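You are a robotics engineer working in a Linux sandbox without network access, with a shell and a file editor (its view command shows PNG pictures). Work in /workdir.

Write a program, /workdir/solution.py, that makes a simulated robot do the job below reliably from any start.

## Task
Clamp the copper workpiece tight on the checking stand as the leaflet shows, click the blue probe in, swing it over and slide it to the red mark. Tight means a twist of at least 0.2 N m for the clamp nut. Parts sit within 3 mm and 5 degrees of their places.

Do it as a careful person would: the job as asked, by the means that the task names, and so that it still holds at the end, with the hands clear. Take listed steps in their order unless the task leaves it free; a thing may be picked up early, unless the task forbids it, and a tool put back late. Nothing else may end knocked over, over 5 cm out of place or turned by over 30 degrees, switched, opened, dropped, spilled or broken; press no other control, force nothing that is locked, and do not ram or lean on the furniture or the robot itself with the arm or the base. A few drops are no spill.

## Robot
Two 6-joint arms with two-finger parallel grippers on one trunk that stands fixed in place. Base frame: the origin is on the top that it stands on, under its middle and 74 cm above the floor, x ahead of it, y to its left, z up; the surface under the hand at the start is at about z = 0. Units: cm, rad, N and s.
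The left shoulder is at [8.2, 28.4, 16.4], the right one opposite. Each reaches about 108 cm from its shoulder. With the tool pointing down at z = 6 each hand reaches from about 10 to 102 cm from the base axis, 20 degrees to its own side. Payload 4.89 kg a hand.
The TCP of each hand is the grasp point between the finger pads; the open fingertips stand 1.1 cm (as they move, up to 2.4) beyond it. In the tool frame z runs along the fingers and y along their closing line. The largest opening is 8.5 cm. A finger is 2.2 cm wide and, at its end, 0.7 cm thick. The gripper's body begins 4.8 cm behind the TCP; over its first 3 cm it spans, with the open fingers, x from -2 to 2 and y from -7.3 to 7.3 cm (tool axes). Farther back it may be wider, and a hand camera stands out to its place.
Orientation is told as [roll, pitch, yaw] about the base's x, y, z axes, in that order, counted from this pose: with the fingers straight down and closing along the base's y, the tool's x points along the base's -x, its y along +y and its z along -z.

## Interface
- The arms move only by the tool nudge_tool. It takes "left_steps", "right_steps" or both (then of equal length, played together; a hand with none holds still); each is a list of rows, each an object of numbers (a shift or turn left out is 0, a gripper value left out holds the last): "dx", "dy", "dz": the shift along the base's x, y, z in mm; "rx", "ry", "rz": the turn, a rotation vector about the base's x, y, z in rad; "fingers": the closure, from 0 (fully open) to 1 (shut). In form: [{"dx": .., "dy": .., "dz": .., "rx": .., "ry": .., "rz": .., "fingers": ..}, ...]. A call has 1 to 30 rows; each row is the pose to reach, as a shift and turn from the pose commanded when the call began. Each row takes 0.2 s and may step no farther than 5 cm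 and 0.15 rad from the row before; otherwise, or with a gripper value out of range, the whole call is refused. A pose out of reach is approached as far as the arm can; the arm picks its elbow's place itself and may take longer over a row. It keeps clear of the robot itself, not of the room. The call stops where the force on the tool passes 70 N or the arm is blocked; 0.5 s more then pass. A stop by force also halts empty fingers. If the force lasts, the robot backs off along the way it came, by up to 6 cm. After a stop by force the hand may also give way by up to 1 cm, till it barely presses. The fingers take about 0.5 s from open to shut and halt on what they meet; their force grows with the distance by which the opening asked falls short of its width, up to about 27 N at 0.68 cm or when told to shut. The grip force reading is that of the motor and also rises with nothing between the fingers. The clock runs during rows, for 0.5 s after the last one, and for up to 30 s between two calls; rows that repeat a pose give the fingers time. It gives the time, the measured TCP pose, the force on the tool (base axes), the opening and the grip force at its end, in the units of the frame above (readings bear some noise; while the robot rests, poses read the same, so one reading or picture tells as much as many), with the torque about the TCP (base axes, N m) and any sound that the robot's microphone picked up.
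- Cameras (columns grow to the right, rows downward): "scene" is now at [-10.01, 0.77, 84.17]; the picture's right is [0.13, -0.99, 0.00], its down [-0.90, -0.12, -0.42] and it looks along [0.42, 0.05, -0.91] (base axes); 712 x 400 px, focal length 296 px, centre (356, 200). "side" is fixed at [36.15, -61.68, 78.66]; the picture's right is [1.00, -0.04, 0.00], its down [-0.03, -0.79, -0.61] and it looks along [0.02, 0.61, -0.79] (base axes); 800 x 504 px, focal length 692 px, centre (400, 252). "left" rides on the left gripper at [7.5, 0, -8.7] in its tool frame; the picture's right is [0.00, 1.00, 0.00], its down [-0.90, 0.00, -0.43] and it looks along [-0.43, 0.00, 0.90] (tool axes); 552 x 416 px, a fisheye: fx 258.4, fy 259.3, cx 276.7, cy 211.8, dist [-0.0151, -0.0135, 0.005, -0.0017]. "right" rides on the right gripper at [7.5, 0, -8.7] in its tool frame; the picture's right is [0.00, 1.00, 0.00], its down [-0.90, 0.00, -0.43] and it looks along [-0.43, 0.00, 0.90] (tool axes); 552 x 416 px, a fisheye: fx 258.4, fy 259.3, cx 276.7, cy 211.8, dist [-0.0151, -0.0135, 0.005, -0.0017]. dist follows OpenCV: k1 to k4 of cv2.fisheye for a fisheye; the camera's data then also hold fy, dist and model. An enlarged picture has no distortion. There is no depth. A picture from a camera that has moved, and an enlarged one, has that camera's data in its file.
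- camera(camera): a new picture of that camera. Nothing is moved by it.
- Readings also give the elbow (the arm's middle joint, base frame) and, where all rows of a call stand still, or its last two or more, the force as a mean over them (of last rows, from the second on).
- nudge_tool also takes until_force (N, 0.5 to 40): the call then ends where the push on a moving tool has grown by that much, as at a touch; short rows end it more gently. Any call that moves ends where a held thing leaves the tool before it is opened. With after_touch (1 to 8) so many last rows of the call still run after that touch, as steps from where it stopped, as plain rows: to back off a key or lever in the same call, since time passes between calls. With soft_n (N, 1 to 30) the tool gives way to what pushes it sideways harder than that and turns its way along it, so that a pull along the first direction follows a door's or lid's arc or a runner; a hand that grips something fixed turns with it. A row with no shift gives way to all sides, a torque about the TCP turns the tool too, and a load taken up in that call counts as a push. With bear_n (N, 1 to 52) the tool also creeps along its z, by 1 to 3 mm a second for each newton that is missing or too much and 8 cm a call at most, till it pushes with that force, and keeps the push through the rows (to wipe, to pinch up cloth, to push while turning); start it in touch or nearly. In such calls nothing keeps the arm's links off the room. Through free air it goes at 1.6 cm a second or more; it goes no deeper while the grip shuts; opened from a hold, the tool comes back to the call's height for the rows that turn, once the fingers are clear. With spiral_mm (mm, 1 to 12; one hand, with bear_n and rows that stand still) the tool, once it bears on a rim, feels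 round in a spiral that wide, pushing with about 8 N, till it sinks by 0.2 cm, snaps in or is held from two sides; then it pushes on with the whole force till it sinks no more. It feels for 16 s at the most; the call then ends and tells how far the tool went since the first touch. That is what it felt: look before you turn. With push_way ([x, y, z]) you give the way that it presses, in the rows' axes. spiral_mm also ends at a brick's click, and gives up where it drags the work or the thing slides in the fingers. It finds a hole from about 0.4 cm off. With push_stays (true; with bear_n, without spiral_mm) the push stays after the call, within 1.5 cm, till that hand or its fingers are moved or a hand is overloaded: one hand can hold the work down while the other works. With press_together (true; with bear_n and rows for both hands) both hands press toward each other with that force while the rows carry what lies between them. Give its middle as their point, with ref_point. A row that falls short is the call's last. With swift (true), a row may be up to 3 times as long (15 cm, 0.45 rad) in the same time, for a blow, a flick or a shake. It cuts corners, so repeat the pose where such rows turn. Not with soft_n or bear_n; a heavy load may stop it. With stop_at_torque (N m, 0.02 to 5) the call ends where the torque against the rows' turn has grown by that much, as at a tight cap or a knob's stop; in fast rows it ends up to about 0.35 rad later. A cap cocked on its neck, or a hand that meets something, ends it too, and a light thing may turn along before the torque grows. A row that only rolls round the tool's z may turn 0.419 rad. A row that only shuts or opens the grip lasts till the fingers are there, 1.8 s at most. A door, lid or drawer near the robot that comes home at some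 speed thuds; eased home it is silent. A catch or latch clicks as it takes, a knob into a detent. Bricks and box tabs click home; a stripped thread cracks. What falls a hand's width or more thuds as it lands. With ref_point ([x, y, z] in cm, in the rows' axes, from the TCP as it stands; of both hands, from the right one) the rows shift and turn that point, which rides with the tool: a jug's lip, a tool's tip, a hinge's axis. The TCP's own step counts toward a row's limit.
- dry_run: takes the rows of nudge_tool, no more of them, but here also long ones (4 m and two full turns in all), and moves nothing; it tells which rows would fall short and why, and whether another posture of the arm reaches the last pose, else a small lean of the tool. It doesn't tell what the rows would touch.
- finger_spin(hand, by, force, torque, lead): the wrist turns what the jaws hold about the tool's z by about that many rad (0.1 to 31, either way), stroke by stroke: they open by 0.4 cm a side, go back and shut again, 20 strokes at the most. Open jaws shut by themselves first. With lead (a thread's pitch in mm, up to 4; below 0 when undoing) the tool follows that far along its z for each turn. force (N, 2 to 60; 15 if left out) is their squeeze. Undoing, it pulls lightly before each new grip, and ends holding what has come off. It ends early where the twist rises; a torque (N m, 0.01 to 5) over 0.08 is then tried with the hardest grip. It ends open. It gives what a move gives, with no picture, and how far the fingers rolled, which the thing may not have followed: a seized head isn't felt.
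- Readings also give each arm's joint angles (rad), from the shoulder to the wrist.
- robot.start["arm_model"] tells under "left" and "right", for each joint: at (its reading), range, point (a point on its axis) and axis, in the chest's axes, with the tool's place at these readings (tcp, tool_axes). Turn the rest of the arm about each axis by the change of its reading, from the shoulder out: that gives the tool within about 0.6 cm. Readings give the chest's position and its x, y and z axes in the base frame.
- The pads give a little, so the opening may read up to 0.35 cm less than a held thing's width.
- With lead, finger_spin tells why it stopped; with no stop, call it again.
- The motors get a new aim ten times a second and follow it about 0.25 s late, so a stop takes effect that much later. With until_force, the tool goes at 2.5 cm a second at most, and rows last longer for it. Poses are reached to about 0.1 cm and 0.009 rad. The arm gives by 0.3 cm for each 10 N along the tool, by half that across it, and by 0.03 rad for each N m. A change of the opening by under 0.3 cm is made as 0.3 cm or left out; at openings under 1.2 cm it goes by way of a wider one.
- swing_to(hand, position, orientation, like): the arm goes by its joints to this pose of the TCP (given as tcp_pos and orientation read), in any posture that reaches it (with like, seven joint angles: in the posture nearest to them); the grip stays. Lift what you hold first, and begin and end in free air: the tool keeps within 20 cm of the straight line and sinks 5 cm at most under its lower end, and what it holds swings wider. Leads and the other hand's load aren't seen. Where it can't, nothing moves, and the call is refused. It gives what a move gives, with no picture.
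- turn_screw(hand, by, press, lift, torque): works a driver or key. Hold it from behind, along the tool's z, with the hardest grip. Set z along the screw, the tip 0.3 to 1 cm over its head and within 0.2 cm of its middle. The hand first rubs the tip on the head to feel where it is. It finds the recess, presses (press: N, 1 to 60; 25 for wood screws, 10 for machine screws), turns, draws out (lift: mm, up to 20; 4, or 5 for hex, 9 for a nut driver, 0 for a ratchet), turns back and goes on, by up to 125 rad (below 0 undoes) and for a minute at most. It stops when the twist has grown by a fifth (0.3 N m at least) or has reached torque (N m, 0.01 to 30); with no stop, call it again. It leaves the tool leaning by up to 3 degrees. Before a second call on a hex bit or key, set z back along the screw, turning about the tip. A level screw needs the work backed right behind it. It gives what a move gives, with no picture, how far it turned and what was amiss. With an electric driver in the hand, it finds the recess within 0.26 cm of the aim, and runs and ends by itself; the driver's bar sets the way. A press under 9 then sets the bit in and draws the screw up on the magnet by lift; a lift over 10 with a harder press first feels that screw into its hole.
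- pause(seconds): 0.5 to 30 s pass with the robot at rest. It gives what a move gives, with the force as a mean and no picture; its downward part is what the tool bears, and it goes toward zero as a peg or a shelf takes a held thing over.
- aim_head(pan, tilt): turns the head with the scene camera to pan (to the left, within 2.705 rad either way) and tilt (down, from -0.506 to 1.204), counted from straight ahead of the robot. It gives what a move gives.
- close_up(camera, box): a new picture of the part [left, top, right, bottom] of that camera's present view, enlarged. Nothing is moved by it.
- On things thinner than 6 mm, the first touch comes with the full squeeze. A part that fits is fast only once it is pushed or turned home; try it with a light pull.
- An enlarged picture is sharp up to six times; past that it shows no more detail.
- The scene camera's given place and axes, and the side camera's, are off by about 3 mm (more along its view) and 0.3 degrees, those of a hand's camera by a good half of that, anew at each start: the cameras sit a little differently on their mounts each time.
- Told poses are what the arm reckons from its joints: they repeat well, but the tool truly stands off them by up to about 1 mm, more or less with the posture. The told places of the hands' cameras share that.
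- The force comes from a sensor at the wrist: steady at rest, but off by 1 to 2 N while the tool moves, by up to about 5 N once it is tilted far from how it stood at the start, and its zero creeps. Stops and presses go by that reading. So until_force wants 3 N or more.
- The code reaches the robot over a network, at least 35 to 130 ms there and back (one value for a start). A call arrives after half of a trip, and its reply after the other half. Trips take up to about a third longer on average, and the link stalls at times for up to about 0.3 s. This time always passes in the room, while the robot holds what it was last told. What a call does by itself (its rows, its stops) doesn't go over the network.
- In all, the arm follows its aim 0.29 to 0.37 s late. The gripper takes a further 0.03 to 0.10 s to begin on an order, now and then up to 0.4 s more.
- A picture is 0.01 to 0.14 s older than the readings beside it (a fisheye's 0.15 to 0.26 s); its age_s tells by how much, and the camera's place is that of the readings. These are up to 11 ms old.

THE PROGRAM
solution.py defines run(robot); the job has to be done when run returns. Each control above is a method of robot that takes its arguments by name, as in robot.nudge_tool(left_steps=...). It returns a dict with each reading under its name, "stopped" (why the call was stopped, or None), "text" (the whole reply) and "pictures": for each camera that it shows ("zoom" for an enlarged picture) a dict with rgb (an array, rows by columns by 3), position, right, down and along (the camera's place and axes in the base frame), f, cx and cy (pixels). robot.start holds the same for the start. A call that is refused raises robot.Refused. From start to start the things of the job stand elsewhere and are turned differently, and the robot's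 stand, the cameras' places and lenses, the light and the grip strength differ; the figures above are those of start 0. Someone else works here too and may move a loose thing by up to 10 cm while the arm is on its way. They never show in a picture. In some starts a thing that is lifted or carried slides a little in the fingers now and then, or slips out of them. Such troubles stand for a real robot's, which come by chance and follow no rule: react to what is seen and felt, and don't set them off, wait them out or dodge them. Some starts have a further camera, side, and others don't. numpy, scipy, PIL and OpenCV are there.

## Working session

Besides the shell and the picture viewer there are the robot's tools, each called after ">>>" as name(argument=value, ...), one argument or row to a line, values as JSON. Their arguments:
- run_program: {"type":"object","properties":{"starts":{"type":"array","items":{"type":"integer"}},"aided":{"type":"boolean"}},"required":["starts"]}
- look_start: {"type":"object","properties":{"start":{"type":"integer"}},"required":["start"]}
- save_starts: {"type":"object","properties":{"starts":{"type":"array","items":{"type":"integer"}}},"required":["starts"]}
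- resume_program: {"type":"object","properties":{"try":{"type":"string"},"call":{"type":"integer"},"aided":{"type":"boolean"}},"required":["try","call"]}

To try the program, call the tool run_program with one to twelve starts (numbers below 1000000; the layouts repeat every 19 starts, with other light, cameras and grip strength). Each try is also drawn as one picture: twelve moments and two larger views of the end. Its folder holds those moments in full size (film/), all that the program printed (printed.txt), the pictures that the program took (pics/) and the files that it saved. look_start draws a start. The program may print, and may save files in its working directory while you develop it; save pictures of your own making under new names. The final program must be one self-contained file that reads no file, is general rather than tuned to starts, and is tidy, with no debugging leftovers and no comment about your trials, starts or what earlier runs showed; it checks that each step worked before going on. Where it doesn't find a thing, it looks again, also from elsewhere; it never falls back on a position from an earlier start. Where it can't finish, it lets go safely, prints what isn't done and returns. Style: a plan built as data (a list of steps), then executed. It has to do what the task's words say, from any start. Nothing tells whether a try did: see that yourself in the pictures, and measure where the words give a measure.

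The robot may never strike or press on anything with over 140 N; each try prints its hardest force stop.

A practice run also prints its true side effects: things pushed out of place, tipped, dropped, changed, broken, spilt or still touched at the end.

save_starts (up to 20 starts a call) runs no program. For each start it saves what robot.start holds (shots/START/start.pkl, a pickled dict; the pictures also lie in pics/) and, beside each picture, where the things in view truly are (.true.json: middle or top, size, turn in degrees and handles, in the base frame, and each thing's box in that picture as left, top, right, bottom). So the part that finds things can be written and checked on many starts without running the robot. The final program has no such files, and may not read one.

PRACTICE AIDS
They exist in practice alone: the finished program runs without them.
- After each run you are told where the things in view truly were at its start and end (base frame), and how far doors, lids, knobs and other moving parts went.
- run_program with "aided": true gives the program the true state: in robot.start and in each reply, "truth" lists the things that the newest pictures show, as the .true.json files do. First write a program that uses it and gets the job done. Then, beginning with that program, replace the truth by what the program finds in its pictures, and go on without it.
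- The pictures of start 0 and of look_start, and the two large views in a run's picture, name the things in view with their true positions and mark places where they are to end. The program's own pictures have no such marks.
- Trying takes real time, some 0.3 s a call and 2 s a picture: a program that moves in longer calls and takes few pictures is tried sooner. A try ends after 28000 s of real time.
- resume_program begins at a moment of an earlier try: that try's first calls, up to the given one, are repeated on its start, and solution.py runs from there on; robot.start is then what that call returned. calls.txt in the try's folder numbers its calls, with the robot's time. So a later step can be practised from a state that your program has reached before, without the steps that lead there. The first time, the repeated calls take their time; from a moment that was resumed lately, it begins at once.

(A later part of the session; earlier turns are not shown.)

```bash
cd /workdir; cat src/10_geometry.py src/20_vision.py src/25_room.py
```

```text
import re
from dataclasses import dataclass
from functools import cached_property
from itertools import chain

import cv2
import numpy as np
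from scipy.optimize import least_squares
from scipy.spatial.transform import Rotation

UP = np.array([0.0, 0.0, 1.0])
QUARTER = np.pi / 2


# ---------------------------------------------------------------- geometry
# A pose is [x, y, z, yaw, pitch]: cm in the base frame, a turn about the
# vertical, then a lean about the turned y axis (a hand's closing line).

def pose_of(position, yaw=0.0, pitch=0.0):
    return np.array([*position, yaw, pitch], float)


def axes_of(pose):
    """The rotation matrix of a pose, or of each in an array of poses."""
    pose = np.asarray(pose, float)
    cy, sy = np.cos(pose[..., 3]), np.sin(pose[..., 3])
    cp, sp = np.cos(pose[..., 4]), np.sin(pose[..., 4])
    cells = [cy * cp, -sy, cy * sp, sy * cp, cy, sy * sp, -sp, 0 * sp, cp]
    return np.stack(cells, -1).reshape(pose.shape[:-1] + (3, 3))


def point_on(pose, local):
    """Points given in a pose's own axes, in the base frame."""
    return pose[:3] + np.asarray(local, float) @ axes_of(pose).T


def shifted(pose, shift):
    """The pose, or each in an array of poses, shifted along the base's axes."""
    return np.concatenate([pose[..., :3] + shift, pose[..., 3:]], -1)


def moved(pose, local):
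    """The pose shifted along its own axes."""
    return shifted(pose, axes_of(pose) @ local)


def backed(pose, distance):
    return moved(pose, (0, 0, distance))


def at_height(pose, z):
    return pose_of((*pose[:2], z), *pose[3:])


def subdivided(path, step, turn):
    """Poses along a path, at most that far apart, resting once at each corner."""
    poses = []
    for start, end in zip(path, path[1:]):
        change = end - start
        count = max(np.linalg.norm(change[:3]) / step, np.hypot(*change[3:]) / turn)
        poses += list(np.linspace(start, end, int(count) + 2))
    return np.array(poses[1:])


def unit(vectors):
    return vectors / (np.linalg.norm(vectors, axis=-1, keepdims=True) + 1e-9)


def wrapped(angle, period=2 * np.pi):
    return (angle + period / 2) % period - period / 2


def grid(pose, **offsets):
    """All poses made by adding these offsets (x, y, z, yaw, pitch) to one."""
    ranges = [offsets.get(k, [0.0]) for k in ("x", "y", "z", "yaw", "pitch")]
    return pose + np.stack(np.meshgrid(*ranges, indexing="ij"), -1).reshape(-1, 5)


def with_yaws(places, yaws, pitch=0.0):
    poses = np.zeros((len(places), len(yaws), 5))
    poses[..., :3], poses[..., 3], poses[..., 4] = places[:, None], yaws, pitch
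    return poses.reshape(-1, 5)


def around(reach, step):
    count = int(round(reach / step))
    return np.arange(-count, count + 1) * step


# ------------------------------------------------------------------ vision
# A thing is found by laying its outline over the edges in a picture. An
# outline is an array of samples, each a point, the edge's direction there
# and a normal that has to face the camera for the edge to show.

def ring(radius, z, centre=(0, 0), facing=(0, 1), count=16):
    """A level circle; facing is its normal as (outward, upward)."""
    angle = (np.arange(count) + 0.5) * 2 * np.pi / count
    out = np.stack([np.cos(angle), np.sin(angle), 0 * angle], 1)
    return np.stack([radius * out + [*centre, z], np.cross(UP, out),
                     facing[0] * out + facing[1] * UP], 1)


def line(start, end, facing=(0, 0, 1), count=8):
    start, end = np.array(start, float), np.array(end, float)
    points = start + np.outer((np.arange(count) + 0.5) / count, end - start)
    return np.stack(np.broadcast_arrays(points, unit(end - start), facing), 1)


def flanks(radius, low, high, count=8):
    """The two silhouette lines of a cylinder."""
    return np.vstack([line((0, y, low), (0, y, high), (1, 0, 0), count)
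                      for y in (-radius, radius)])


def rectangle(x0, x1, y0, y1, z, corner=0.5, count=8):
    """A level rectangle without its rounded corners."""
    return np.vstack(
        [line((x, y0 + corner, z), (x, y1 - corner, z), count=count) for x in (x0, x1)]
        + [line((x0 + corner, y, z), (x1 - corner, y, z), count=count) for y in (y0, y1)])


class Outline:
    def __init__(self, *edges, turned=False):
        """A turned body looks alike from all round: its x axis faces the eye."""
        self.samples = np.vstack(edges)
        self.turned = turned

    def above(self, z):
        """The outline of a thing that is hidden up to that level."""
        return Outline(self.samples[self.samples[:, 0, 2] > z], turned=self.turned)

    def placed(self, poses, eye):
        """Points, directions and visibility for each of the poses."""
        axes = axes_of(poses)
        if self.turned:
            side = unit(np.cross(axes[..., 2], eye - poses[:, :3]))
            axes = np.stack([np.cross(side, axes[..., 2]), side, axes[..., 2]], -1)
        moved = self.samples.reshape(-1, 3) @ axes.transpose(0, 2, 1)
        points = moved[:, 0::3] + poses[:, None, :3]
        shown = np.einsum("nmk,nmk->nm", moved[:, 2::3], eye - points) > 0
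        return points, moved[:, 1::3], shown


class View:
    """An undistorted picture with its camera and its edges."""

    def __init__(self, picture, mount=np.zeros(6)):
        self.picture = picture
        self.rgb = np.asarray(picture["rgb"], np.float32)
        self.focal = picture["f"]
        self.centre = np.array([picture["cx"], picture["cy"]])
        self.fields = {}
        self.correct(mount)

    def correct(self, mount):
        """Allow for the shift and turn of the camera on its mount."""
        self.mount = mount  #DEV
        told = np.array([self.picture[k] for k in ("right", "down", "along")])
        self.eye = self.picture["position"] + mount[:3] @ told
        self.axes = Rotation.from_rotvec(mount[3:]).as_matrix() @ told

    def project(self, points):
        local = (points - self.eye) @ self.axes.T
        return self.centre + self.focal * local[..., :2] / np.maximum(local[..., 2:], 0.1)

    def on_level(self, pixels, z):
        """Where the rays through these pixels meet the level z."""
        rays = self.axes[2] + (pixels - self.centre) / self.focal @ self.axes[:2]
        return self.eye + rays * (z - self.eye[2]) / rays[..., 2:]

    def pixels_per_cm(self, point):
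        return self.focal / ((point - self.eye) @ self.axes[2])

    def sample(self, image, pixels):
        """The image's values at these pixels, zero outside it."""
        flat = pixels.reshape(-1, 2).astype(np.float32)
        maps = np.pad(flat, ((0, 256 - len(flat) % 256), (0, 0))).reshape(-1, 256, 2)
        values = cv2.remap(image, maps, None, cv2.INTER_LINEAR).reshape((-1,) + image.shape[2:])
        return values[:len(flat)].reshape(pixels.shape[:-1] + image.shape[2:])

    @cached_property
    def colours(self):
        """A mask for each kind of colour, judged against the grey of the table."""
        rgb = cv2.blur(self.rgb, (3, 3)) + 1
        light = rgb.mean(2)
        tint = rgb / light[..., None]
        tint /= np.median(tint[np.ptp(tint, axis=2) < 0.3], axis=0)
        warm = tint[..., 0] - tint[..., 2]
        green = tint[..., 1] - (tint[..., 0] + tint[..., 2]) / 2
        light = light / np.median(light)
        lit = light > 0.25
        masks = {
            "copper": lit & (warm > 0.65) & (green < -0.03) & (green > -0.35),
            "wood": lit & (warm > 0.3) & (warm < 0.85) & (green > -0.02),
            "red": (warm > 0.6) & (green < -0.45),
            "yellow": lit & (warm > 0.7) & (green > 0.1),
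            "blue": warm < -0.85,
            "slate": lit & (warm < -0.1) & (warm > -0.42),
            "black": light < 0.52,
            "steel": (light > 0.35) & (abs(warm) < 0.25),
        }
        return {name: mask.astype(np.float32) for name, mask in masks.items()}

    def uncovered(self, solids):
        """A mask of the picture without the silhouettes of these solids."""
        mask = np.ones(self.rgb.shape[:2], np.float32)
        for solid in solids:
            corners = solid.corners()
            if ((corners - self.eye) @ self.axes[2]).max() > 3:
                pixels = np.clip(self.project(corners), -20000, 20000).astype(np.int32)
                cv2.fillConvexPoly(mask, cv2.convexHull(pixels), 0)
        return mask

    def edges(self, blur):
        """Per pixel, the edge's doubled direction; weak edges count fully."""
        blur = round(max(blur, 0.8), 1)
        if blur not in self.fields:
            mix = np.array([[1, 1, 1], [0.7, 0, -0.7], [-0.4, 0.8, -0.4]], np.float32)
            smooth = cv2.GaussianBlur(self.rgb @ mix.T / 3, (0, 0), blur)
            gy, gx = np.gradient(smooth, axis=(0, 1))
            energy = (gx * gx + gy * gy).sum(2)
            noise = 3 * np.median(energy) + (0.3 / blur) ** 2
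            level = cv2.GaussianBlur(energy, (0, 0), 1.5 * blur) + 0.25 * energy + noise
            field = np.dstack([(gx * gx - gy * gy).sum(2), 2 * (gx * gy).sum(2)])
            self.fields[blur] = (field / level[..., None]).astype(np.float32)
        return self.fields[blur]

    def trace(self, outline, poses):
        """Pixels, normals in the picture and visibility of an outline."""
        points, directions, shown = outline.placed(poses, self.eye)
        pixels = self.project(points)
        along = unit(self.project(points + 0.01 * directions) - pixels)
        return pixels, along[..., ::-1] * [1, -1], shown

    def agreement(self, pixels, normals, blur):
        field = self.sample(self.edges(blur), pixels)
        nx, ny = normals[..., 0], normals[..., 1]
        return field[..., 0] * (nx * nx - ny * ny) + field[..., 1] * 2 * nx * ny

    def score(self, outline, poses, grain):
        """How well each pose fits, about 0 to 1, for edges blurred by grain cm."""
        poses = np.atleast_2d(poses)
        blur = grain * self.pixels_per_cm(poses[:, :3].mean(0))
        scores = []
        for first in range(0, len(poses), 2000):
            pixels, normals, shown = self.trace(outline, poses[first:first + 2000])
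            total = (self.agreement(pixels, normals, blur) * shown).sum(1)
            scores.append(total / np.maximum(shown.sum(1), 1))
        return np.concatenate(scores)

    def snap(self, outline, pose, grain):
        """For each sample of the outline, the nearest edge across it."""
        blur = max(grain * self.pixels_per_cm(pose[:3]), 0.8)
        pixels, normals, shown = (a[0] for a in self.trace(outline, pose[None]))
        steps = np.linspace(-3, 3, 49)
        across = pixels[:, None] + normals[:, None] * steps[:, None] * blur
        profile = self.agreement(across, normals[:, None], blur)
        peak = (profile * np.exp(-steps ** 2 / 10)).argmax(1)
        near = np.maximum(profile, 0) ** 2 * (abs(steps - steps[peak, None]) < 1.1)
        offset = near @ steps / (near.sum(1) + 1e-6) * blur
        weight = np.clip(profile[np.arange(len(peak)), peak], 0, 1) * shown / blur
        return pixels + normals * offset[:, None], normals * weight[:, None]


def fit(sightings, start, spread, grains):
    """Adjust values till the outlines lie on their edges.

    sightings(values) lists (view, outline, pose); spread is how far each
    value may plausibly be off, zero for one that is known.
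    """
    start, spread = np.array(start, float), np.array(spread, float)

    def misfit(free, targets):
        rests = [free]
        for (view, outline, pose), (edge, pull) in zip(sightings(start + free * spread), targets):
            pixels = view.project(outline.placed(pose[None], view.eye)[0][0])
            gap = 2 * ((pixels - edge) * pull).sum(1)
            rests.append(np.sign(gap) * np.sqrt(np.log1p(gap ** 2)))
        return np.concatenate(rests)

    free = np.zeros(len(start))
    for grain in grains:
        targets = [view.snap(outline, pose, grain)
                   for view, outline, pose in sightings(start + free * spread)]
        free = least_squares(misfit, free, args=(targets,), method="lm", max_nfev=200).x
    return start + free * spread


# --------------------------------------------------------------- clearance
# Obstacles are solids; a hand is a set of balls, each [x, y, z, radius].

OPEN = 8.52


@dataclass(eq=False)
class Solid:
    """A box in its pose's axes, widened all round by a radius."""
    pose: np.ndarray
    half: tuple
    radius: float = 0.0

    def distance(self, points):
        past = abs((points - self.pose[:3]) @ axes_of(self.pose)) - self.half
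        flat = (np.linalg.norm(np.maximum(past[..., :2], 0), axis=-1)
                + np.minimum(past[..., :2].max(-1), 0) - self.radius)
        upright = past[..., 2]
        return (np.hypot(np.maximum(flat, 0), np.maximum(upright, 0))
                + np.minimum(np.maximum(flat, upright), 0))

    def top(self):
        return self.corners()[:, 2].max()

    def is_under(self, points):
        """Whether each point is over this (level) solid."""
        return self.distance(points * [1, 1, 0] + self.pose[2] * UP) < 0

    def corners(self):
        angle = (np.arange(24) + 0.5) * np.pi / 6
        out = np.stack([np.cos(angle), np.sin(angle), np.arange(24) - 11.5], 1)
        return point_on(self.pose, np.sign(out) * self.half + self.radius * out * [1, 1, 0])


def block(frame, xs, ys, zs, radius=0.0):
    spans = np.array([xs, ys, zs], float)
    return Solid(moved(frame, spans.mean(1)), np.ptp(spans, axis=1) / 2, radius)


def post(frame, centre, radius, low, high):
    return block(frame, centre[:1] * 2, centre[1:] * 2, (low, high), radius)


def gaps(balls, solids):
    """For each set of balls, its least distance from each of the solids."""
    return np.stack([(solid.distance(balls[..., :3]) - balls[..., 3]).min(-1)
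                     for solid in solids], -1)


def sight_lines(eyes, point):
    """For each of the eyes, points (as balls) along its way to a point."""
    centres = point + np.arange(1.5, 16, 0.7)[:, None] * unit(eyes - point)[:, None]
    return np.pad(centres, ((0, 0), (0, 0), (0, 1)))


def finger_reach(width):
    """How far the fingertips stand beyond the TCP at this opening."""
    return np.interp(width, (0, 1.24, 2.56, 4.24, 5.9, OPEN), (2.41, 2.44, 2.38, 2.23, 1.91, 1.1))


def gripper_balls(width):
    """The gripper and its camera in the hand's axes, z toward the wrist."""
    tip, inner = -finger_reach(width), width / 2
    finger = [(x, inner + 0.38, tip + z, 0.42) for x in (-0.72, 0, 0.72) for z in (0.42, 1.2, 2)]
    finger += [(x, inner + 0.7, tip + 3, 0.7) for x in (-0.5, 0.5)]
    finger += [(x, inner + 0.7, tip + 4.7, 0.9) for x in (-1.1, 1.1)]
    finger += [(0, inner + 1.7, tip + 4.8, 1.4), (0, inner / 2 + 3, 5.2, 1.7),
               (0, 5.1, 7.5, 1.8), (0, 1.6, 5.4, 2.0), (0, 2, 8, 2.6)]
    body = [(0, 0, 11, 4.3), (0, 0, 15, 4.2), (0, 0, 19, 4.5), (-4.5, 0, 13, 2), (-7.6, 0, 9.8, 2.8)]
    return np.vstack([finger, np.multiply(finger, [1, -1, 1, 1]), body])
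```

```bash
cd /workdir; cat src/30_things.py src/40_search.py
```

```text
# -------------------------------------------------------------- the things
# Shapes in cm, each in its own axes. Loose parts have their middle at zero.

SIDE, BEVEL = (1, 0), (1, 1)
LAPS = around(2 * np.pi, 2 * np.pi)
ANY_YAW = around(4.0, 0.2)
LEANS = (0, -0.2, 0.2, -0.35, 0.35, -0.55, 0.55, 0.8)
SLANTS = ((0, 1.0), (0, 0.8), (np.pi, -0.55), (np.pi, -0.4))    # (turn, lean)


@dataclass(eq=False)
class Part:
    name: str
    outline: Outline
    colour: str
    half: tuple     # half its length, width and height
    rests: tuple    # (height of its middle, pitch) in which it can rest
    tips: float     # the fingertips' level on it, from its middle
    match: float    # the least score of its outline that is believed
    grain: float = 0.08
    two_ended: bool = False
    perch: float = 0.0  # the height of its middle on its wooden block, if it has one
    play: float = 0.8   # how far from the fingers' middle it may be held

    def has_heading(self, pose):
        return not self.outline.turned or pose[4] > 0.5

    def is_sure(self, score):
        return score > self.match + 0.15

    def grips(self, pose, floor):
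        """The poses of a hand that grip the part, if that rests so on this floor.

        A part that lies is taken at a slant by its top end, or else across its middle.
        """
        if pose[4]:
            ends = [pose, pose + [0, 0, 0, np.pi, 0]][:1 + self.two_ended]
            ways = [(point_on(end, (0, 0, self.tips + 0.25)), end[3] + turn, lean)
                    for end in ends for turn, lean in SLANTS]
            ways += [(pose[:3], pose[3] + turn, 0) for turn in (0, np.pi)]
            level = pose[2] - 0.8
        else:
            ways = [(pose[:3], pose[3] + turn, lean)
                    for turn in ([0] if self.outline.turned else [0, np.pi])
                    for lean in (LEANS if self.half[2] < 3 else [0])]
            level = pose[2] + self.tips
        turns = LAPS if self.has_heading(pose) else ANY_YAW
        grips = np.vstack([with_yaws(place[None], yaw + turns, lean) for place, yaw, lean in ways])
        corner = 1.1 * (np.cos(grips[:, 4]) + abs(np.sin(grips[:, 4])))
        grips[:, 2] = max(level, floor + 0.1) + corner
        return backed(grips, finger_reach(2 * self.half[1]) - 1.1)

    def solids(self, pose):
        length, width, height = self.half
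        if self.outline.turned:
            return [post(pose, (0, 0), width, -height, height)]
        return [block(pose, (-length, length), (-width, width), (-height, 0.4)),
                post(pose, BOSS, 1.4, 0, height)]


BOSS = (2.2, 0)
PIN = Part("pin", Outline(
    ring(0.38, 1.5, facing=BEVEL), ring(0.5, 1.33, facing=BEVEL), flanks(0.5, -1.3, 1.3),
    ring(0.5, -1.35, facing=SIDE, count=24), ring(0.38, -1.5, facing=(1, -1.5)), turned=True),
    "steel", (0.5, 0.5, 1.5), ((1.5, 0), (0.5, QUARTER)), tips=0.35, match=0.42, two_ended=True)
PAST_PIN = [Outline(flanks(0.5, 2.5 * end, 4.5 * end, 6), turned=True) for end in (1, -1)]
WORKPIECE = Part("workpiece", Outline(
    rectangle(-5.68, 5.68, -2.19, 2.19, 0.4), ring(0.63, 0.4, (4.8, 0)),
    ring(0.63, 0.4, (-4.8, 0)), ring(0.56, 0.4, (-1.6, 0)),
    ring(1.39, 0.8, BOSS), ring(0.5, 0.8, BOSS)),
    "copper", (5.7, 2.2, 0.8), ((0.8, 0),), tips=-0.5, match=0.42, grain=0.16)
WASHER = Part("washer", Outline(
    ring(1.28, 0.15, count=32), ring(0.46, 0.15), ring(1.3, -0.15, facing=SIDE), turned=True),
    "steel", (1.3, 1.3, 0.2), ((0.2, 0),), tips=-0.22, match=0.6, perch=2.1)
NUT = Part("nut", Outline(
    ring(1.29, 0.75, count=24), ring(0.46, 0.75), flanks(1.29, -0.3, 0.7, 3),
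    ring(1.29, -0.31, facing=SIDE, count=24), turned=True),
    "black", (1.3, 1.3, 0.75), ((0.75, 0), (1.3, QUARTER)), tips=-0.45, match=0.45, play=0.15)
PROBE = Part("probe", Outline(
    ring(0.63, 5.6), ring(1.15, 5.0, facing=BEVEL, count=24), flanks(1.15, -0.8, 4.5),
    ring(1.15, -0.9, facing=SIDE, count=24), turned=True),
    "blue", (1.15, 1.15, 6.0), ((1.15, QUARTER),), tips=2.9, match=0.55, perch=6.6)

# The stand's zero is on the table, under the middle of its blue plate.
PLATE_TOP = 2.0
HOLES = ((-8.25, -5.3), (-8.25, 4.3))
STUD = (-8.25, 1.1)
THREAD_LEAD = 1.25  # mm
PIVOT = (1.77, -4.92)
BOLTS = ((-3.48, -7.51), (-3.48, 7.23), (3.58, 7.23))
STAND = Outline(
    rectangle(-11.7, -4.77, -8.5, 8.46, PLATE_TOP, 0.8, 10),
    rectangle(-4.77, 4.75, -8.5, 8.46, PLATE_TOP, 0.8, 10)[10:],
    *(ring(0.54, 1.92, hole) for hole in HOLES),
    *(ring(0.57, 2.22, bolt, count=12) for bolt in BOLTS),
    ring(1.1, 9.7, PIVOT), ring(0.34, 4.3, STUD, count=12))


def stand_solids(pose):
    return [block(pose, (-11.2, 4.25), (-8, 8), (0, PLATE_TOP), 0.5),
            post(pose, PIVOT, 2.0, 0, 9.7), post(pose, STUD, 0.45, 0, 4.3),
            *(post(pose, bolt, 0.6, 0, 2.25) for bolt in BOLTS)]


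# The swing arm's zero is under the pivot; swung home it has the stand's yaw.
# The slide's zero is the arm's, shifted outward by its travel.
KNOB = (-13.5, 0)
KNOB_TOP = 11.2
SOCKET = (-7.2, 2.2)
SOCKET_TOP = 8.8
SCALE_TOP = 8.0
SWING_ARM = Outline(
    ring(1.1, 9.7), ring(0.7, KNOB_TOP, KNOB), line((-5.2, -2.44, SCALE_TOP), (-14, -2.44, SCALE_TOP)),
    *(line((-2, y, 8.45), (-12.5, y, 8.45), count=12) for y in (-0.79, 0.79)))
SLIDE = Outline(ring(0.63, SOCKET_TOP, SOCKET), ring(1.19, SOCKET_TOP, SOCKET, count=24),
                rectangle(-8.45, -5.95, -1.1, 1.1, SOCKET_TOP, 0.2, 4)[:12])


def swing_solids(arm, slide):
    return [block(arm, (-14.3, 0), (-2.5, 0.8), (7, 8.45)), post(arm, KNOB, 0.7, 8, KNOB_TOP),
            block(slide, (-8.45, -5.95), (-1.2, 1.2), (6.8, SOCKET_TOP)),
            post(slide, SOCKET, 1.2, 6.8, SOCKET_TOP)]


# The leaflet's zero is the middle of its foot; it leans back from there.
LEAFLET_LEAN = 0.495
LEAFLET = Outline(
    line((0, -21, 0), (0, 21, 0), count=40),
    *(line((0, y, 0), (8.6, y, 15.9), count=16) for y in (-21, 21)))


def leaflet_solid(pose):
    return block(pose_of(pose[:3], pose[3], LEAFLET_LEAN), (-0.2, 12), (-21, 21), (-1, 30.5), 0.4)


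# ------------------------------------------------------------------ search

AREA = np.array([[3.0, -38.0], [68.0, 44.0]])   # the table's part that is searched
OVERVIEW = AREA + [[-1, -7], [12, 7]]


def level_grid(area, z, step):
    xs, ys = (np.arange(low, high, step) for low, high in area.T)
    return np.stack(np.broadcast_arrays(xs[:, None], ys[None], z), -1)


def area_round(point, reach):
    return point[:2] + np.array([[-reach], [reach]])


def seeds(view, colour, area, z, step, radius):
    """Places at the level z around which the picture mostly has that colour."""
    places = level_grid(area, z, step)
    share = view.sample(view.colours[colour], view.project(places))
    share = cv2.blur(share, (max(1, int(2 * radius / step)),) * 2)
    return places[share > 0.6]


def among_edges(view, places, reach, grain):
    """Those of the places around which the picture has many edges."""
    scale = view.pixels_per_cm(places.mean(0))
    density = cv2.blur(np.linalg.norm(view.edges(grain * scale), axis=2), (int(2 * reach * scale) | 1,) * 2)
    return places[view.sample(density, view.project(places)) > 0.31]


def best_apart(poses, scores, apart, count):
    """The best (score, pose) pairs, none nearer to a better one than that."""
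    found = []
    while len(poses) and len(found) < count:
        best = scores.argmax()
        found.append((scores[best], poses[best]))
        keep = np.linalg.norm(poses[:, :2] - poses[best, :2], axis=1) > apart
        poses, scores = poses[keep], scores[keep]
    return found


def best_of(found):
    return max(found, key=lambda pair: pair[0], default=(0.0, None))


def polished(view, outline, pose, spread, grain):
    """The pose fitted ever more finely, with its score."""
    pose = fit(lambda p: [(view, outline, p)], pose, spread, (grain, 0.7 * grain, 0.5 * grain))
    return view.score(outline, pose, 0.5 * grain)[0], pose


def find_fixture(view, outline, places, yaws, grain):
    """The best (score, pose) of a big thing standing on the table."""
    poses = with_yaws(places.reshape(-1, 3) * [1, 1, 0], yaws)
    rough = best_apart(poses, view.score(outline, poses, grain), 1.0, 5) if len(poses) else []
    return best_of(polished(view, outline, pose, [1, 1, 0, 0.1, 0], grain) for _, pose in rough)


def misgiving(view, part, pose):
    """What speaks against a match: a less usual rest, or signs of something else."""
    doubt = 0.06 * pose[4]
    if part is PIN:
        doubt += 0.15 * sum(max(view.score(edges, pose, 0.08)[0], 0) for edges in PAST_PIN)
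        core = view.project(point_on(pose, np.outer((0, 1.5), UP)))
        rim = view.project(pose[:3] + ring(1.9, 0)[:, 0])
        doubt += 0.3 * (1 - view.sample(view.colours["steel"], core).min())
        doubt += 0.3 * view.sample(view.colours["black"], rim).mean()
    return doubt


def find_part(view, part, floor, z, pitch, area, solids):
    """Likely (score, pose) pairs of a part over a floor, with its middle at the level z.

    Places at which the picture shows one of the solids are passed over.
    """
    outline, grain, step = part.outline, part.grain, 3 * part.grain
    places = seeds(view, part.colour, area, z, step, 0.8 * part.half[1])
    places = places[floor.is_under(places)]
    if len(places) and part.colour in ("steel", "black"):
        places = among_edges(view, places, 1.3 * part.half[1], grain)
    ends = places[:, None] + np.outer((-0.7, 1.0), UP) * part.half[1 if pitch else 2]
    uncovered = view.uncovered(solids)
    places = places[view.sample(uncovered, view.project(ends)).any(1)]
    if not len(places):
        return []
    turn = 1.3 * step / max(part.half) * part.has_heading(pose_of(places[0], 0, pitch))
    poses = with_yaws(places, around(np.pi, turn) if turn else [0.0], pitch)
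    found = []
    for _, pose in best_apart(poses, view.score(outline, poses, 1.8 * grain), 0.8, 20):
        near = grid(pose, x=around(step, grain), y=around(step, grain), yaw=[*{-turn / 2, 0, turn / 2}])
        found += best_apart(near, view.score(outline, near, grain), 0, 1)
    fitted = [polished(view, outline, pose, [0.15, 0.15, 0, turn / 3, 0], grain)
              for _, pose in sorted(found, key=lambda pair: -pair[0])[:6]]
    return [(score - misgiving(view, part, pose), pose) for score, pose in fitted]


def find_slide(view, arm):
    """The (score, frame) of the slide on the arm, while its socket is empty."""
    frames = np.array([moved(arm, (-travel, 0, 0)) for travel in np.arange(-0.3, 4.6, 0.1)])
    frame = frames[view.score(SLIDE, frames, 0.1).argmax()]
    return polished(view, SLIDE, frame, [0.05, 0.05, 0, 0, 0], 0.08)


def place_on_scale(view, arm, colour):
    """How far out along the arm's scale a colour shows, or None."""
    pixels = np.argwhere(view.colours[colour])[:, ::-1]
    along, across, _ = ((view.on_level(pixels, SCALE_TOP) - arm[:3]) @ axes_of(arm)).T
    places = -along[(along > -13) & (along < -5) & (across > -2.3) & (across < -1.0)]
    return np.median(places) if len(places) > 10 else None


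def find_wood(view):
    """The level rectangles, as (pose, half sizes), that wooden blocks stand on."""
    step, wood = 0.2, view.colours["wood"]
    seen = [view.sample(wood, view.project(level_grid(AREA, z, step))) > 0.5 for z in (0, 1)]
    blobs = cv2.findContours((seen[0] & seen[1]).astype(np.uint8), cv2.RETR_EXTERNAL,
                             cv2.CHAIN_APPROX_SIMPLE)[0]
    boxes = [cv2.minAreaRect(blob[..., ::-1].copy()) for blob in blobs]
    return [(pose_of((*(AREA[0] + step * np.array(middle)), 0), np.radians(angle)),
             step * (np.array(size) + 1) / 2)
            for middle, size, angle in boxes if min(size) * step > 2.2]
```

```bash
cd /workdir; cat src/45_bench.py src/50_hand.py
```

```text
# --------------------------------------------------------------- the bench

ORIGIN = pose_of((0, 0, 0))
TABLE = block(ORIGIN, (-30, 150), (-150, 150), (-5, 0))
TRUNK = [post(ORIGIN, (0, 0), 5.6, 0, 7), block(ORIGIN, (-13, 7.5), (-2.9, 2.9), (7, 9.6)),
         block(ORIGIN, (-13, 1.5), (-2.5, 2.5), (7, 30)),
         *(post(ORIGIN, (6, y), 12.5, 0, 5) for y in (-42, 42))]


class Bench:
    """What is known of the things on the table."""

    def __init__(self):
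        self.stand = self.leaflet = None
        self.swing = self.travel = 0.0
        self.wood, self.holder = [], []
        self.fitted = []    # (part, pose) of what has been put in place
        self.loose = {}     # for each part still needed, its likely (score, pose) pairs
        self.wanted = [WORKPIECE, PROBE, NUT, WASHER, PIN, PIN]
        self.lost_at = None     # where the part in hand was last known to be
        self.doubted = []   # (part, pose) where a closer look showed nothing
        self.blocked = []   # grips on the way to which the fingers met something

    def arm_frame(self, swing=None):
        pivot = moved(self.stand, (*PIVOT, 0))
        return pose_of(pivot[:3], pivot[3] + (self.swing if swing is None else swing))

    def slide_frame(self):
        return moved(self.arm_frame(), (-self.travel, 0, 0))

    def fixtures(self):
        return [*TRUNK, *stand_solids(self.stand), leaflet_solid(self.leaflet),
                *swing_solids(self.arm_frame(), self.slide_frame())]

    def bounds(self):
        """The table, its ends that are not searched, and the wall behind the leaflet."""
        return [TABLE, *(block(ORIGIN, (20, 150), ys, (0, 10)) for ys in ((-150, -41), (50, 150))),
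                block(ORIGIN, (self.leaflet[0] + 19, 150), (-150, 150), (0, 150))]

    def parts(self, but_kind=None):
        """The (part, pose) of everything fitted, and of the likeliest loose parts."""
        return self.fitted + [(part, pose) for part, found in self.loose.items() if part is not but_kind
                              for _, pose in found[:self.wanted.count(part)]]

    def solids(self, but=None):
        """Everything that a hand has to keep clear of, but the part at that pose."""
        kept = [solid for part, pose in self.parts() for solid in part.solids(pose)
                if but is None or np.linalg.norm(pose[:3] - but[:3]) > 0.95]
        return self.bounds() + self.fixtures() + self.wood + self.holder + kept

    def find_fixtures(self, view):
        """Look for the stand and the leaflet; tells whether both show."""
        plate = seeds(view, "slate", AREA, PLATE_TOP, 0.6, 3.5)
        score, stand = find_fixture(view, STAND, plate, around(np.pi, 0.07), 0.35)
        if score < 0.5:
            return False
        behind = level_grid(stand[:2] + np.array([[-2, -25], [26, 25]]), 0, 0.7)
        score, self.leaflet = find_fixture(view, LEAFLET, behind, around(0.35, 0.035), 0.5)
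        self.stand = pose_of(stand[:3], wrapped(stand[3]))
        return score > 0.6

    def find_swing_arm(self, view):
        """The (score, frame) of the swing arm."""
        frames = np.array([self.arm_frame(angle) for angle in np.arange(-0.1, 1.6, 0.01)])
        frame = frames[view.score(SWING_ARM, frames, 0.15).argmax()]
        return polished(view, SWING_ARM, frame, [0.1, 0.1, 0, 0.03, 0], 0.12)

    def rank(self, part, found):
        """Keep the believable ones of these places of a part, the best first."""
        def doubt(pose):
            return 0.3 * sum(other is part and np.linalg.norm(pose[:2] - where[:2]) < 1.0
                             for other, where in self.doubted)

        scores = np.array([score - doubt(pose) for score, pose in found])
        ranked = best_apart(np.array([pose for _, pose in found]), scores, 1.5, 5)
        self.loose[part] = [(score, pose) for score, pose in ranked if score > part.match]

    def floors(self):
        """The level tops on which something may come to lie."""
        slabs = [part.solids(pose)[0] for part, pose in self.parts() if part is WORKPIECE]
        return [TABLE, stand_solids(self.stand)[0], *self.wood, *slabs]

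    def floor_under(self, pose):
        return max(floor.top() for floor in self.floors()
                   if floor is TABLE or floor.is_under(pose[:3]) and floor.top() < pose[2])

    def stances(self, part, floors):
        """The ways (floor, height of its middle, pitch) in which a part may rest, likeliest first."""
        perches = [(wood, part.perch, 0) for wood in self.wood if part.perch]
        return [perches] + [[(floor, floor.top() + z, pitch) for floor in floors] for z, pitch in part.rests]

    def search(self, part, views, stances, area=AREA):
        """Likely (score, pose) pairs of a part that rests in one of these ways."""
        solids = self.fixtures() + self.wood
        solids += [solid for other, pose in self.parts(part) for solid in other.solids(pose)]
        return [pair for view in views for floor, z, pitch in stances
                for pair in find_part(view, part, floor, z, pitch, area,
                                      [solid for solid in solids if solid.top() > floor.top() + 0.1])]

    def search_all(self, part, view, area):
        """Likely (score, pose) pairs of a part, however it rests."""
        return self.search(part, [view], sum(self.stances(part, self.floors()), []), area)

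    def find_loose(self, overview, tiles):
        """Look for everything that is not in place yet."""
        self.loose = {}
        self.wood = [Solid(pose, (*half, 1.6)) for pose, half in find_wood(overview)]
        for part in dict.fromkeys(self.wanted):
            found = []
            for stances in self.stances(part, [TABLE]):
                found += self.search(part, [overview] if part is WORKPIECE else tiles, stances)
                self.rank(part, found)
                if sum(part.is_sure(score) for score, _ in self.loose[part]) >= self.wanted.count(part):
                    break
        for part, pose in self.parts():
            if part is PROBE and not pose[4] and part in self.wanted:
                self.holder = [post(at_height(pose, 0), (0, 0), 3.2, 0, 4.6)]
            for wood in self.wood:
                if part is WASHER and wood.is_under(pose[:3]):
                    wood.half = (*wood.half[:2], 1.1)

    def replace(self, part, old, new):
        """Note that a loose part is no longer at one pose, or is now at another."""
        kept = [(score, pose) for score, pose in self.loose.get(part, [])
                if old is None or np.linalg.norm(pose[:2] - old[:2]) > 1.5]
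        self.loose[part] = kept if new is None else [(1.0, new)] + kept

    def note_fitted(self, part, pose):
        self.fitted.append((part, pose))
        self.wanted.remove(part)

    def place_of(self, part):
        return next(pose for other, pose in self.fitted if other is part)

    def set_swing(self, swing, travel):
        """Note the arm's angle and the slide's travel; a fitted probe rides along."""
        self.swing, self.travel = swing, travel
        for part, pose in self.fitted:
            if part is PROBE:
                pose[:2] = point_on(self.slide_frame(), (*SOCKET, 0))[:2]

    def doubt(self, part, pose):
        self.doubted.append((part, pose))
        self.replace(part, pose, None)


# ---------------------------------------------------------------- the hands

class Trouble(Exception):
    """Something that the job needs could not be done."""


@dataclass
class Hold:
    """A part between the fingers, with its pose in the hand's axes.

    The flat pads leave that pose no yaw but none or half a turn.
    """
    part: Part
    local: np.ndarray

    @classmethod
    def between(cls, hand_pose, part, pose):
        flip = np.pi * (part.has_heading(pose) and np.cos(pose[3] - hand_pose[3]) < 0)
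        offset = (pose[:3] - hand_pose[:3]) @ axes_of(hand_pose) * [1, 0, 1]
        lean = pose[4] - np.cos(flip) * hand_pose[4]
        return cls(part, pose_of(offset, flip, wrapped(lean, np.pi) if part.two_ended else lean))

    def is_straight(self):
        """Whether the part stands along the fingers, near their middle."""
        return abs(self.local[4]) < 0.05 and abs(self.local[0]) < self.part.play

    def hand_poses(self, seat):
        """The poses of the hand that hold the part in that seat."""
        flip, lean = self.local[3:]
        yaws = seat[3] - flip + (ANY_YAW if self.part.outline.turned else LAPS)
        if self.part.two_ended:
            seat = seat * [1, 1, 1, 1, np.copysign(1, lean)]
        poses = with_yaws(seat[None, :3], yaws, np.cos(flip) * (seat[4] - lean))
        return moved(poses, -self.local[:3])

    def hand_pose(self, seat, yaw):
        """That one of them which is turned most nearly to this yaw."""
        poses = self.hand_poses(seat)
        return poses[abs(poses[:, 3] - yaw).argmin()]

    def balls(self):
        spans = [np.linspace(-half, half, int(half) + 2) for half in self.part.half]
        points = np.stack(np.meshgrid(*spans), -1).reshape(-1, 3)
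        return np.pad(point_on(self.local, points), ((0, 0), (0, 1)))


def carried(hand_pose, local):
    """The pose of a held part in the base frame, or of each in an array of them."""
    angles = local[..., 3:] + hand_pose[3:] * np.cos(local[..., 3:4] * [0, 1])
    return np.concatenate([point_on(hand_pose, local[..., :3]), angles], -1)


class Hand:
    """One arm with its gripper and camera."""

    CAMERA = np.array([-7.5, 0, 8.7])
    CAMERA_AXES = np.array([[0, 1, 0], [0.903, 0, 0.43], [0.43, 0, -0.903]])
    GIVE = np.array([0.015, 0.015, 0.03])   # cm for each newton

    def __init__(self, robot, name, sounds):
        self.robot, self.name, self.sounds = robot, name, sounds
        self.side = 1 if name == "left" else -1
        self.lens = robot.start["pictures"][name]
        self.base = np.add(robot.start["arm_model"][name]["point"][0], robot.start["chest position"])
        self.mount = np.zeros(6)
        self.stand = None   # the stand's pose as this hand sees it
        self.hold = None
        self.read(robot.start)

    def read(self, reply):
        def reading(key):
            return np.array(reply[f"{self.name}_{key}"])

        self.stopped, self.text = reply["stopped"], reply["text"]
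        self.sounds += re.findall(r"\w+", " ".join(re.findall(r"heard: (.*)", self.text)))
        self.force, self.width = reading("contact_force"), float(reading("grip_width"))
        self.axes = Rotation.from_euler("xyz", reading("orientation")).as_matrix()
        joints = reading("joint angles")
        wound = self.side * (joints[6] - joints[0])
        yaw = wound + wrapped(np.arctan2(-self.axes[0, 1], self.axes[1, 1]) - wound)
        self.pose = pose_of(reading("tcp_pos"), yaw, np.arctan2(-self.axes[2, 0], self.axes[2, 2]))

    def heading(self, poses):
        """The direction in which the arm points when the hand is at these poses."""
        out = poses[:, :3] + 24.2 * axes_of(poses)[..., 2] - self.base
        aside = np.arcsin(np.minimum(13.4 / np.hypot(out[:, 0], out[:, 1]), 1))
        return np.arctan2(out[:, 1], out[:, 0]) + self.side * aside

    def balls(self, poses, width, loaded=False):
        """The gripper, the three wrist joints and maybe the load at each pose."""
        local = gripper_balls(width)
        if loaded and self.hold:
            local = np.vstack([local, self.hold.balls()])
        axes, heading = axes_of(poses), self.heading(poses)
        across = np.stack([-np.sin(heading), np.cos(heading), 0 * heading], 1)
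        third = poses[:, :3] + 24.2 * axes[..., 2]
        second = third - 10 * unit(np.cross(across, axes[..., 2]))
        wrist = np.stack([third, second, second + self.side * 12.7 * across], 1)
        centres = np.hstack([poses[:, None, :3] + local[:, :3] @ axes.transpose(0, 2, 1), wrist])
        radii = np.broadcast_to([*local[:, 3], 6.5, 6.5, 6.5], centres.shape[:2])
        return np.dstack([centres, radii])

    def rows_to(self, poses):
        turns = Rotation.from_matrix(axes_of(poses) @ self.axes.T).as_rotvec()
        long_way = turns[:, 2] * (poses[:, 3] - self.pose[3]) < -0.5
        turns[long_way] -= 2 * np.pi * unit(turns[long_way])
        return [dict(zip(("dx", "dy", "dz", "rx", "ry", "rz"), row.tolist()))
                for row in np.hstack([10 * (poses[:, :3] - self.pose[:3]), turns])]

    def nudge(self, rows, **options):
        self.read(self.robot.nudge_tool(**{self.name + "_steps": rows}, **options))

    def dry_run(self, path):
        rows = self.rows_to(subdivided([self.pose, *path], 40, 1.2))
        return self.robot.dry_run(**{self.name + "_steps": rows})["text"]

    def can_follow(self, path):
        return "every row is in reach" in self.dry_run(path)

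    def may_reach(self, pose):
        return "no clear posture" not in self.dry_run([pose])

    def follow(self, path, step=None, **options):
        """Move through these poses; tells whether the hand got to the end."""
        step = step or (2.5 if self.hold else 4.0)
        return self.play(subdivided([self.pose, *path], step, 0.032 * max(step, 2)), **options)

    def play(self, poses, **options):
        for first in range(0, len(poses), 20):
            leg = poses[first:first + 20]
            self.nudge(self.rows_to(leg), **options)
            miss = abs(self.pose - leg[-1])
            if self.stopped or miss[:3].max() > 0.6 or miss[3:].max() > 0.05:
                return False
        return True

    def settle(self, pose):
        """Go to a pose nearby, in free air, and get there exactly."""
        for _ in range(4):
            miss = abs(self.pose - pose)
            if miss[:3].max() < 0.025 and miss[3:].max() < 0.003:
                break
            self.follow([pose], 1.5)

    def feel(self, pose, force=4.0, step=0.3):
        """Move gently toward a pose, stopping at a touch; tells how far it fell short."""
        self.follow([pose], step, until_force=force)
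        return np.linalg.norm(self.pose[:3] - pose[:3])

    def press(self, force, **options):
        self.nudge([{}] * 8, bear_n=force, push_way=[0, 0, -1], **options)

    def ease(self, free_force):
        """Give way to whatever pushes harder than it did in free air."""
        for _ in range(3):
            push = self.force - free_force
            if np.linalg.norm(push) < 2.5:
                break
            self.follow([shifted(self.pose, push * self.GIVE)])

    def open_to(self, width):
        self.nudge([{"fingers": float(np.clip(1 - width / OPEN, 0, 1))}])

    def shut(self):
        self.open_to(0)
        self.wait()

    def spin(self, angle, squeeze, torque):
        """Screw on what is between the fingers; tells the twist that stopped it, if any."""
        self.read(self.robot.finger_spin(hand=self.name, by=angle, force=squeeze, torque=torque,
                                         lead=THREAD_LEAD))
        log("spin text", [l for l in self.text.split("\n") if not l.startswith(("left", "right", "chest", "clock", "head"))])  #DEV
        slipped = re.search(r"at about ([\d.]+) N m", self.text)
        return float(slipped[1]) if slipped else torque * ("rose to the torque" in self.text)

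    def spans(self, part):
        """Whether the fingers' opening is that part's width."""
        return abs(self.width - 2 * part.half[1]) < 0.45

    def check_grip(self):
        if not self.spans(self.hold.part):
            raise Trouble(f"the {self.hold.part.name} has slipped in the fingers")

    def wait(self):
        self.read(self.robot.pause(seconds=0.5))

    def look(self, point, radius):
        """An enlarged picture of what lies within that radius of a point."""
        self.wait()
        lens = self.lens
        ray = self.CAMERA_AXES @ ((point - self.pose[:3]) @ self.axes - self.CAMERA)
        angle = np.arctan2(np.hypot(*ray[:2]), ray[2])
        bent = angle * np.polyval([*lens["dist"][::-1], 1], angle ** 2)
        middle = np.array([lens["cx"], lens["cy"]]) + lens["f"] * bent * unit(ray[:2])
        reach = lens["f"] * np.arctan(radius / np.linalg.norm(ray))
        return enlarged(self.robot, self.name, lens, middle - reach, middle + reach, self.mount)


def enlarged(robot, camera, picture, low, high, mount):
    """A new view of the part of a camera's picture between two corners."""
    size = np.array(np.shape(picture["rgb"])[1::-1])
    box = np.concatenate([np.clip(low, 0, size - 20), np.clip(high, 20, size)]).astype(int)
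    return View(robot.close_up(camera=camera, box=box.tolist())["pictures"]["zoom"], mount)


def head_views(robot, mount, areas):
    """An enlarged picture of each of these areas of the table, from the head."""
    robot.aim_head(pan=0.0, tilt=1.1)
    robot.pause(seconds=0.5)
    whole = View(robot.camera(camera="scene")["pictures"]["scene"])
    corners = [whole.project(np.array([(x, y, 1) for x in area[:, 0] for y in area[:, 1]])) for area in areas]
    return [enlarged(robot, "scene", whole.picture, box.min(0), box.max(0), mount) for box in corners]
```

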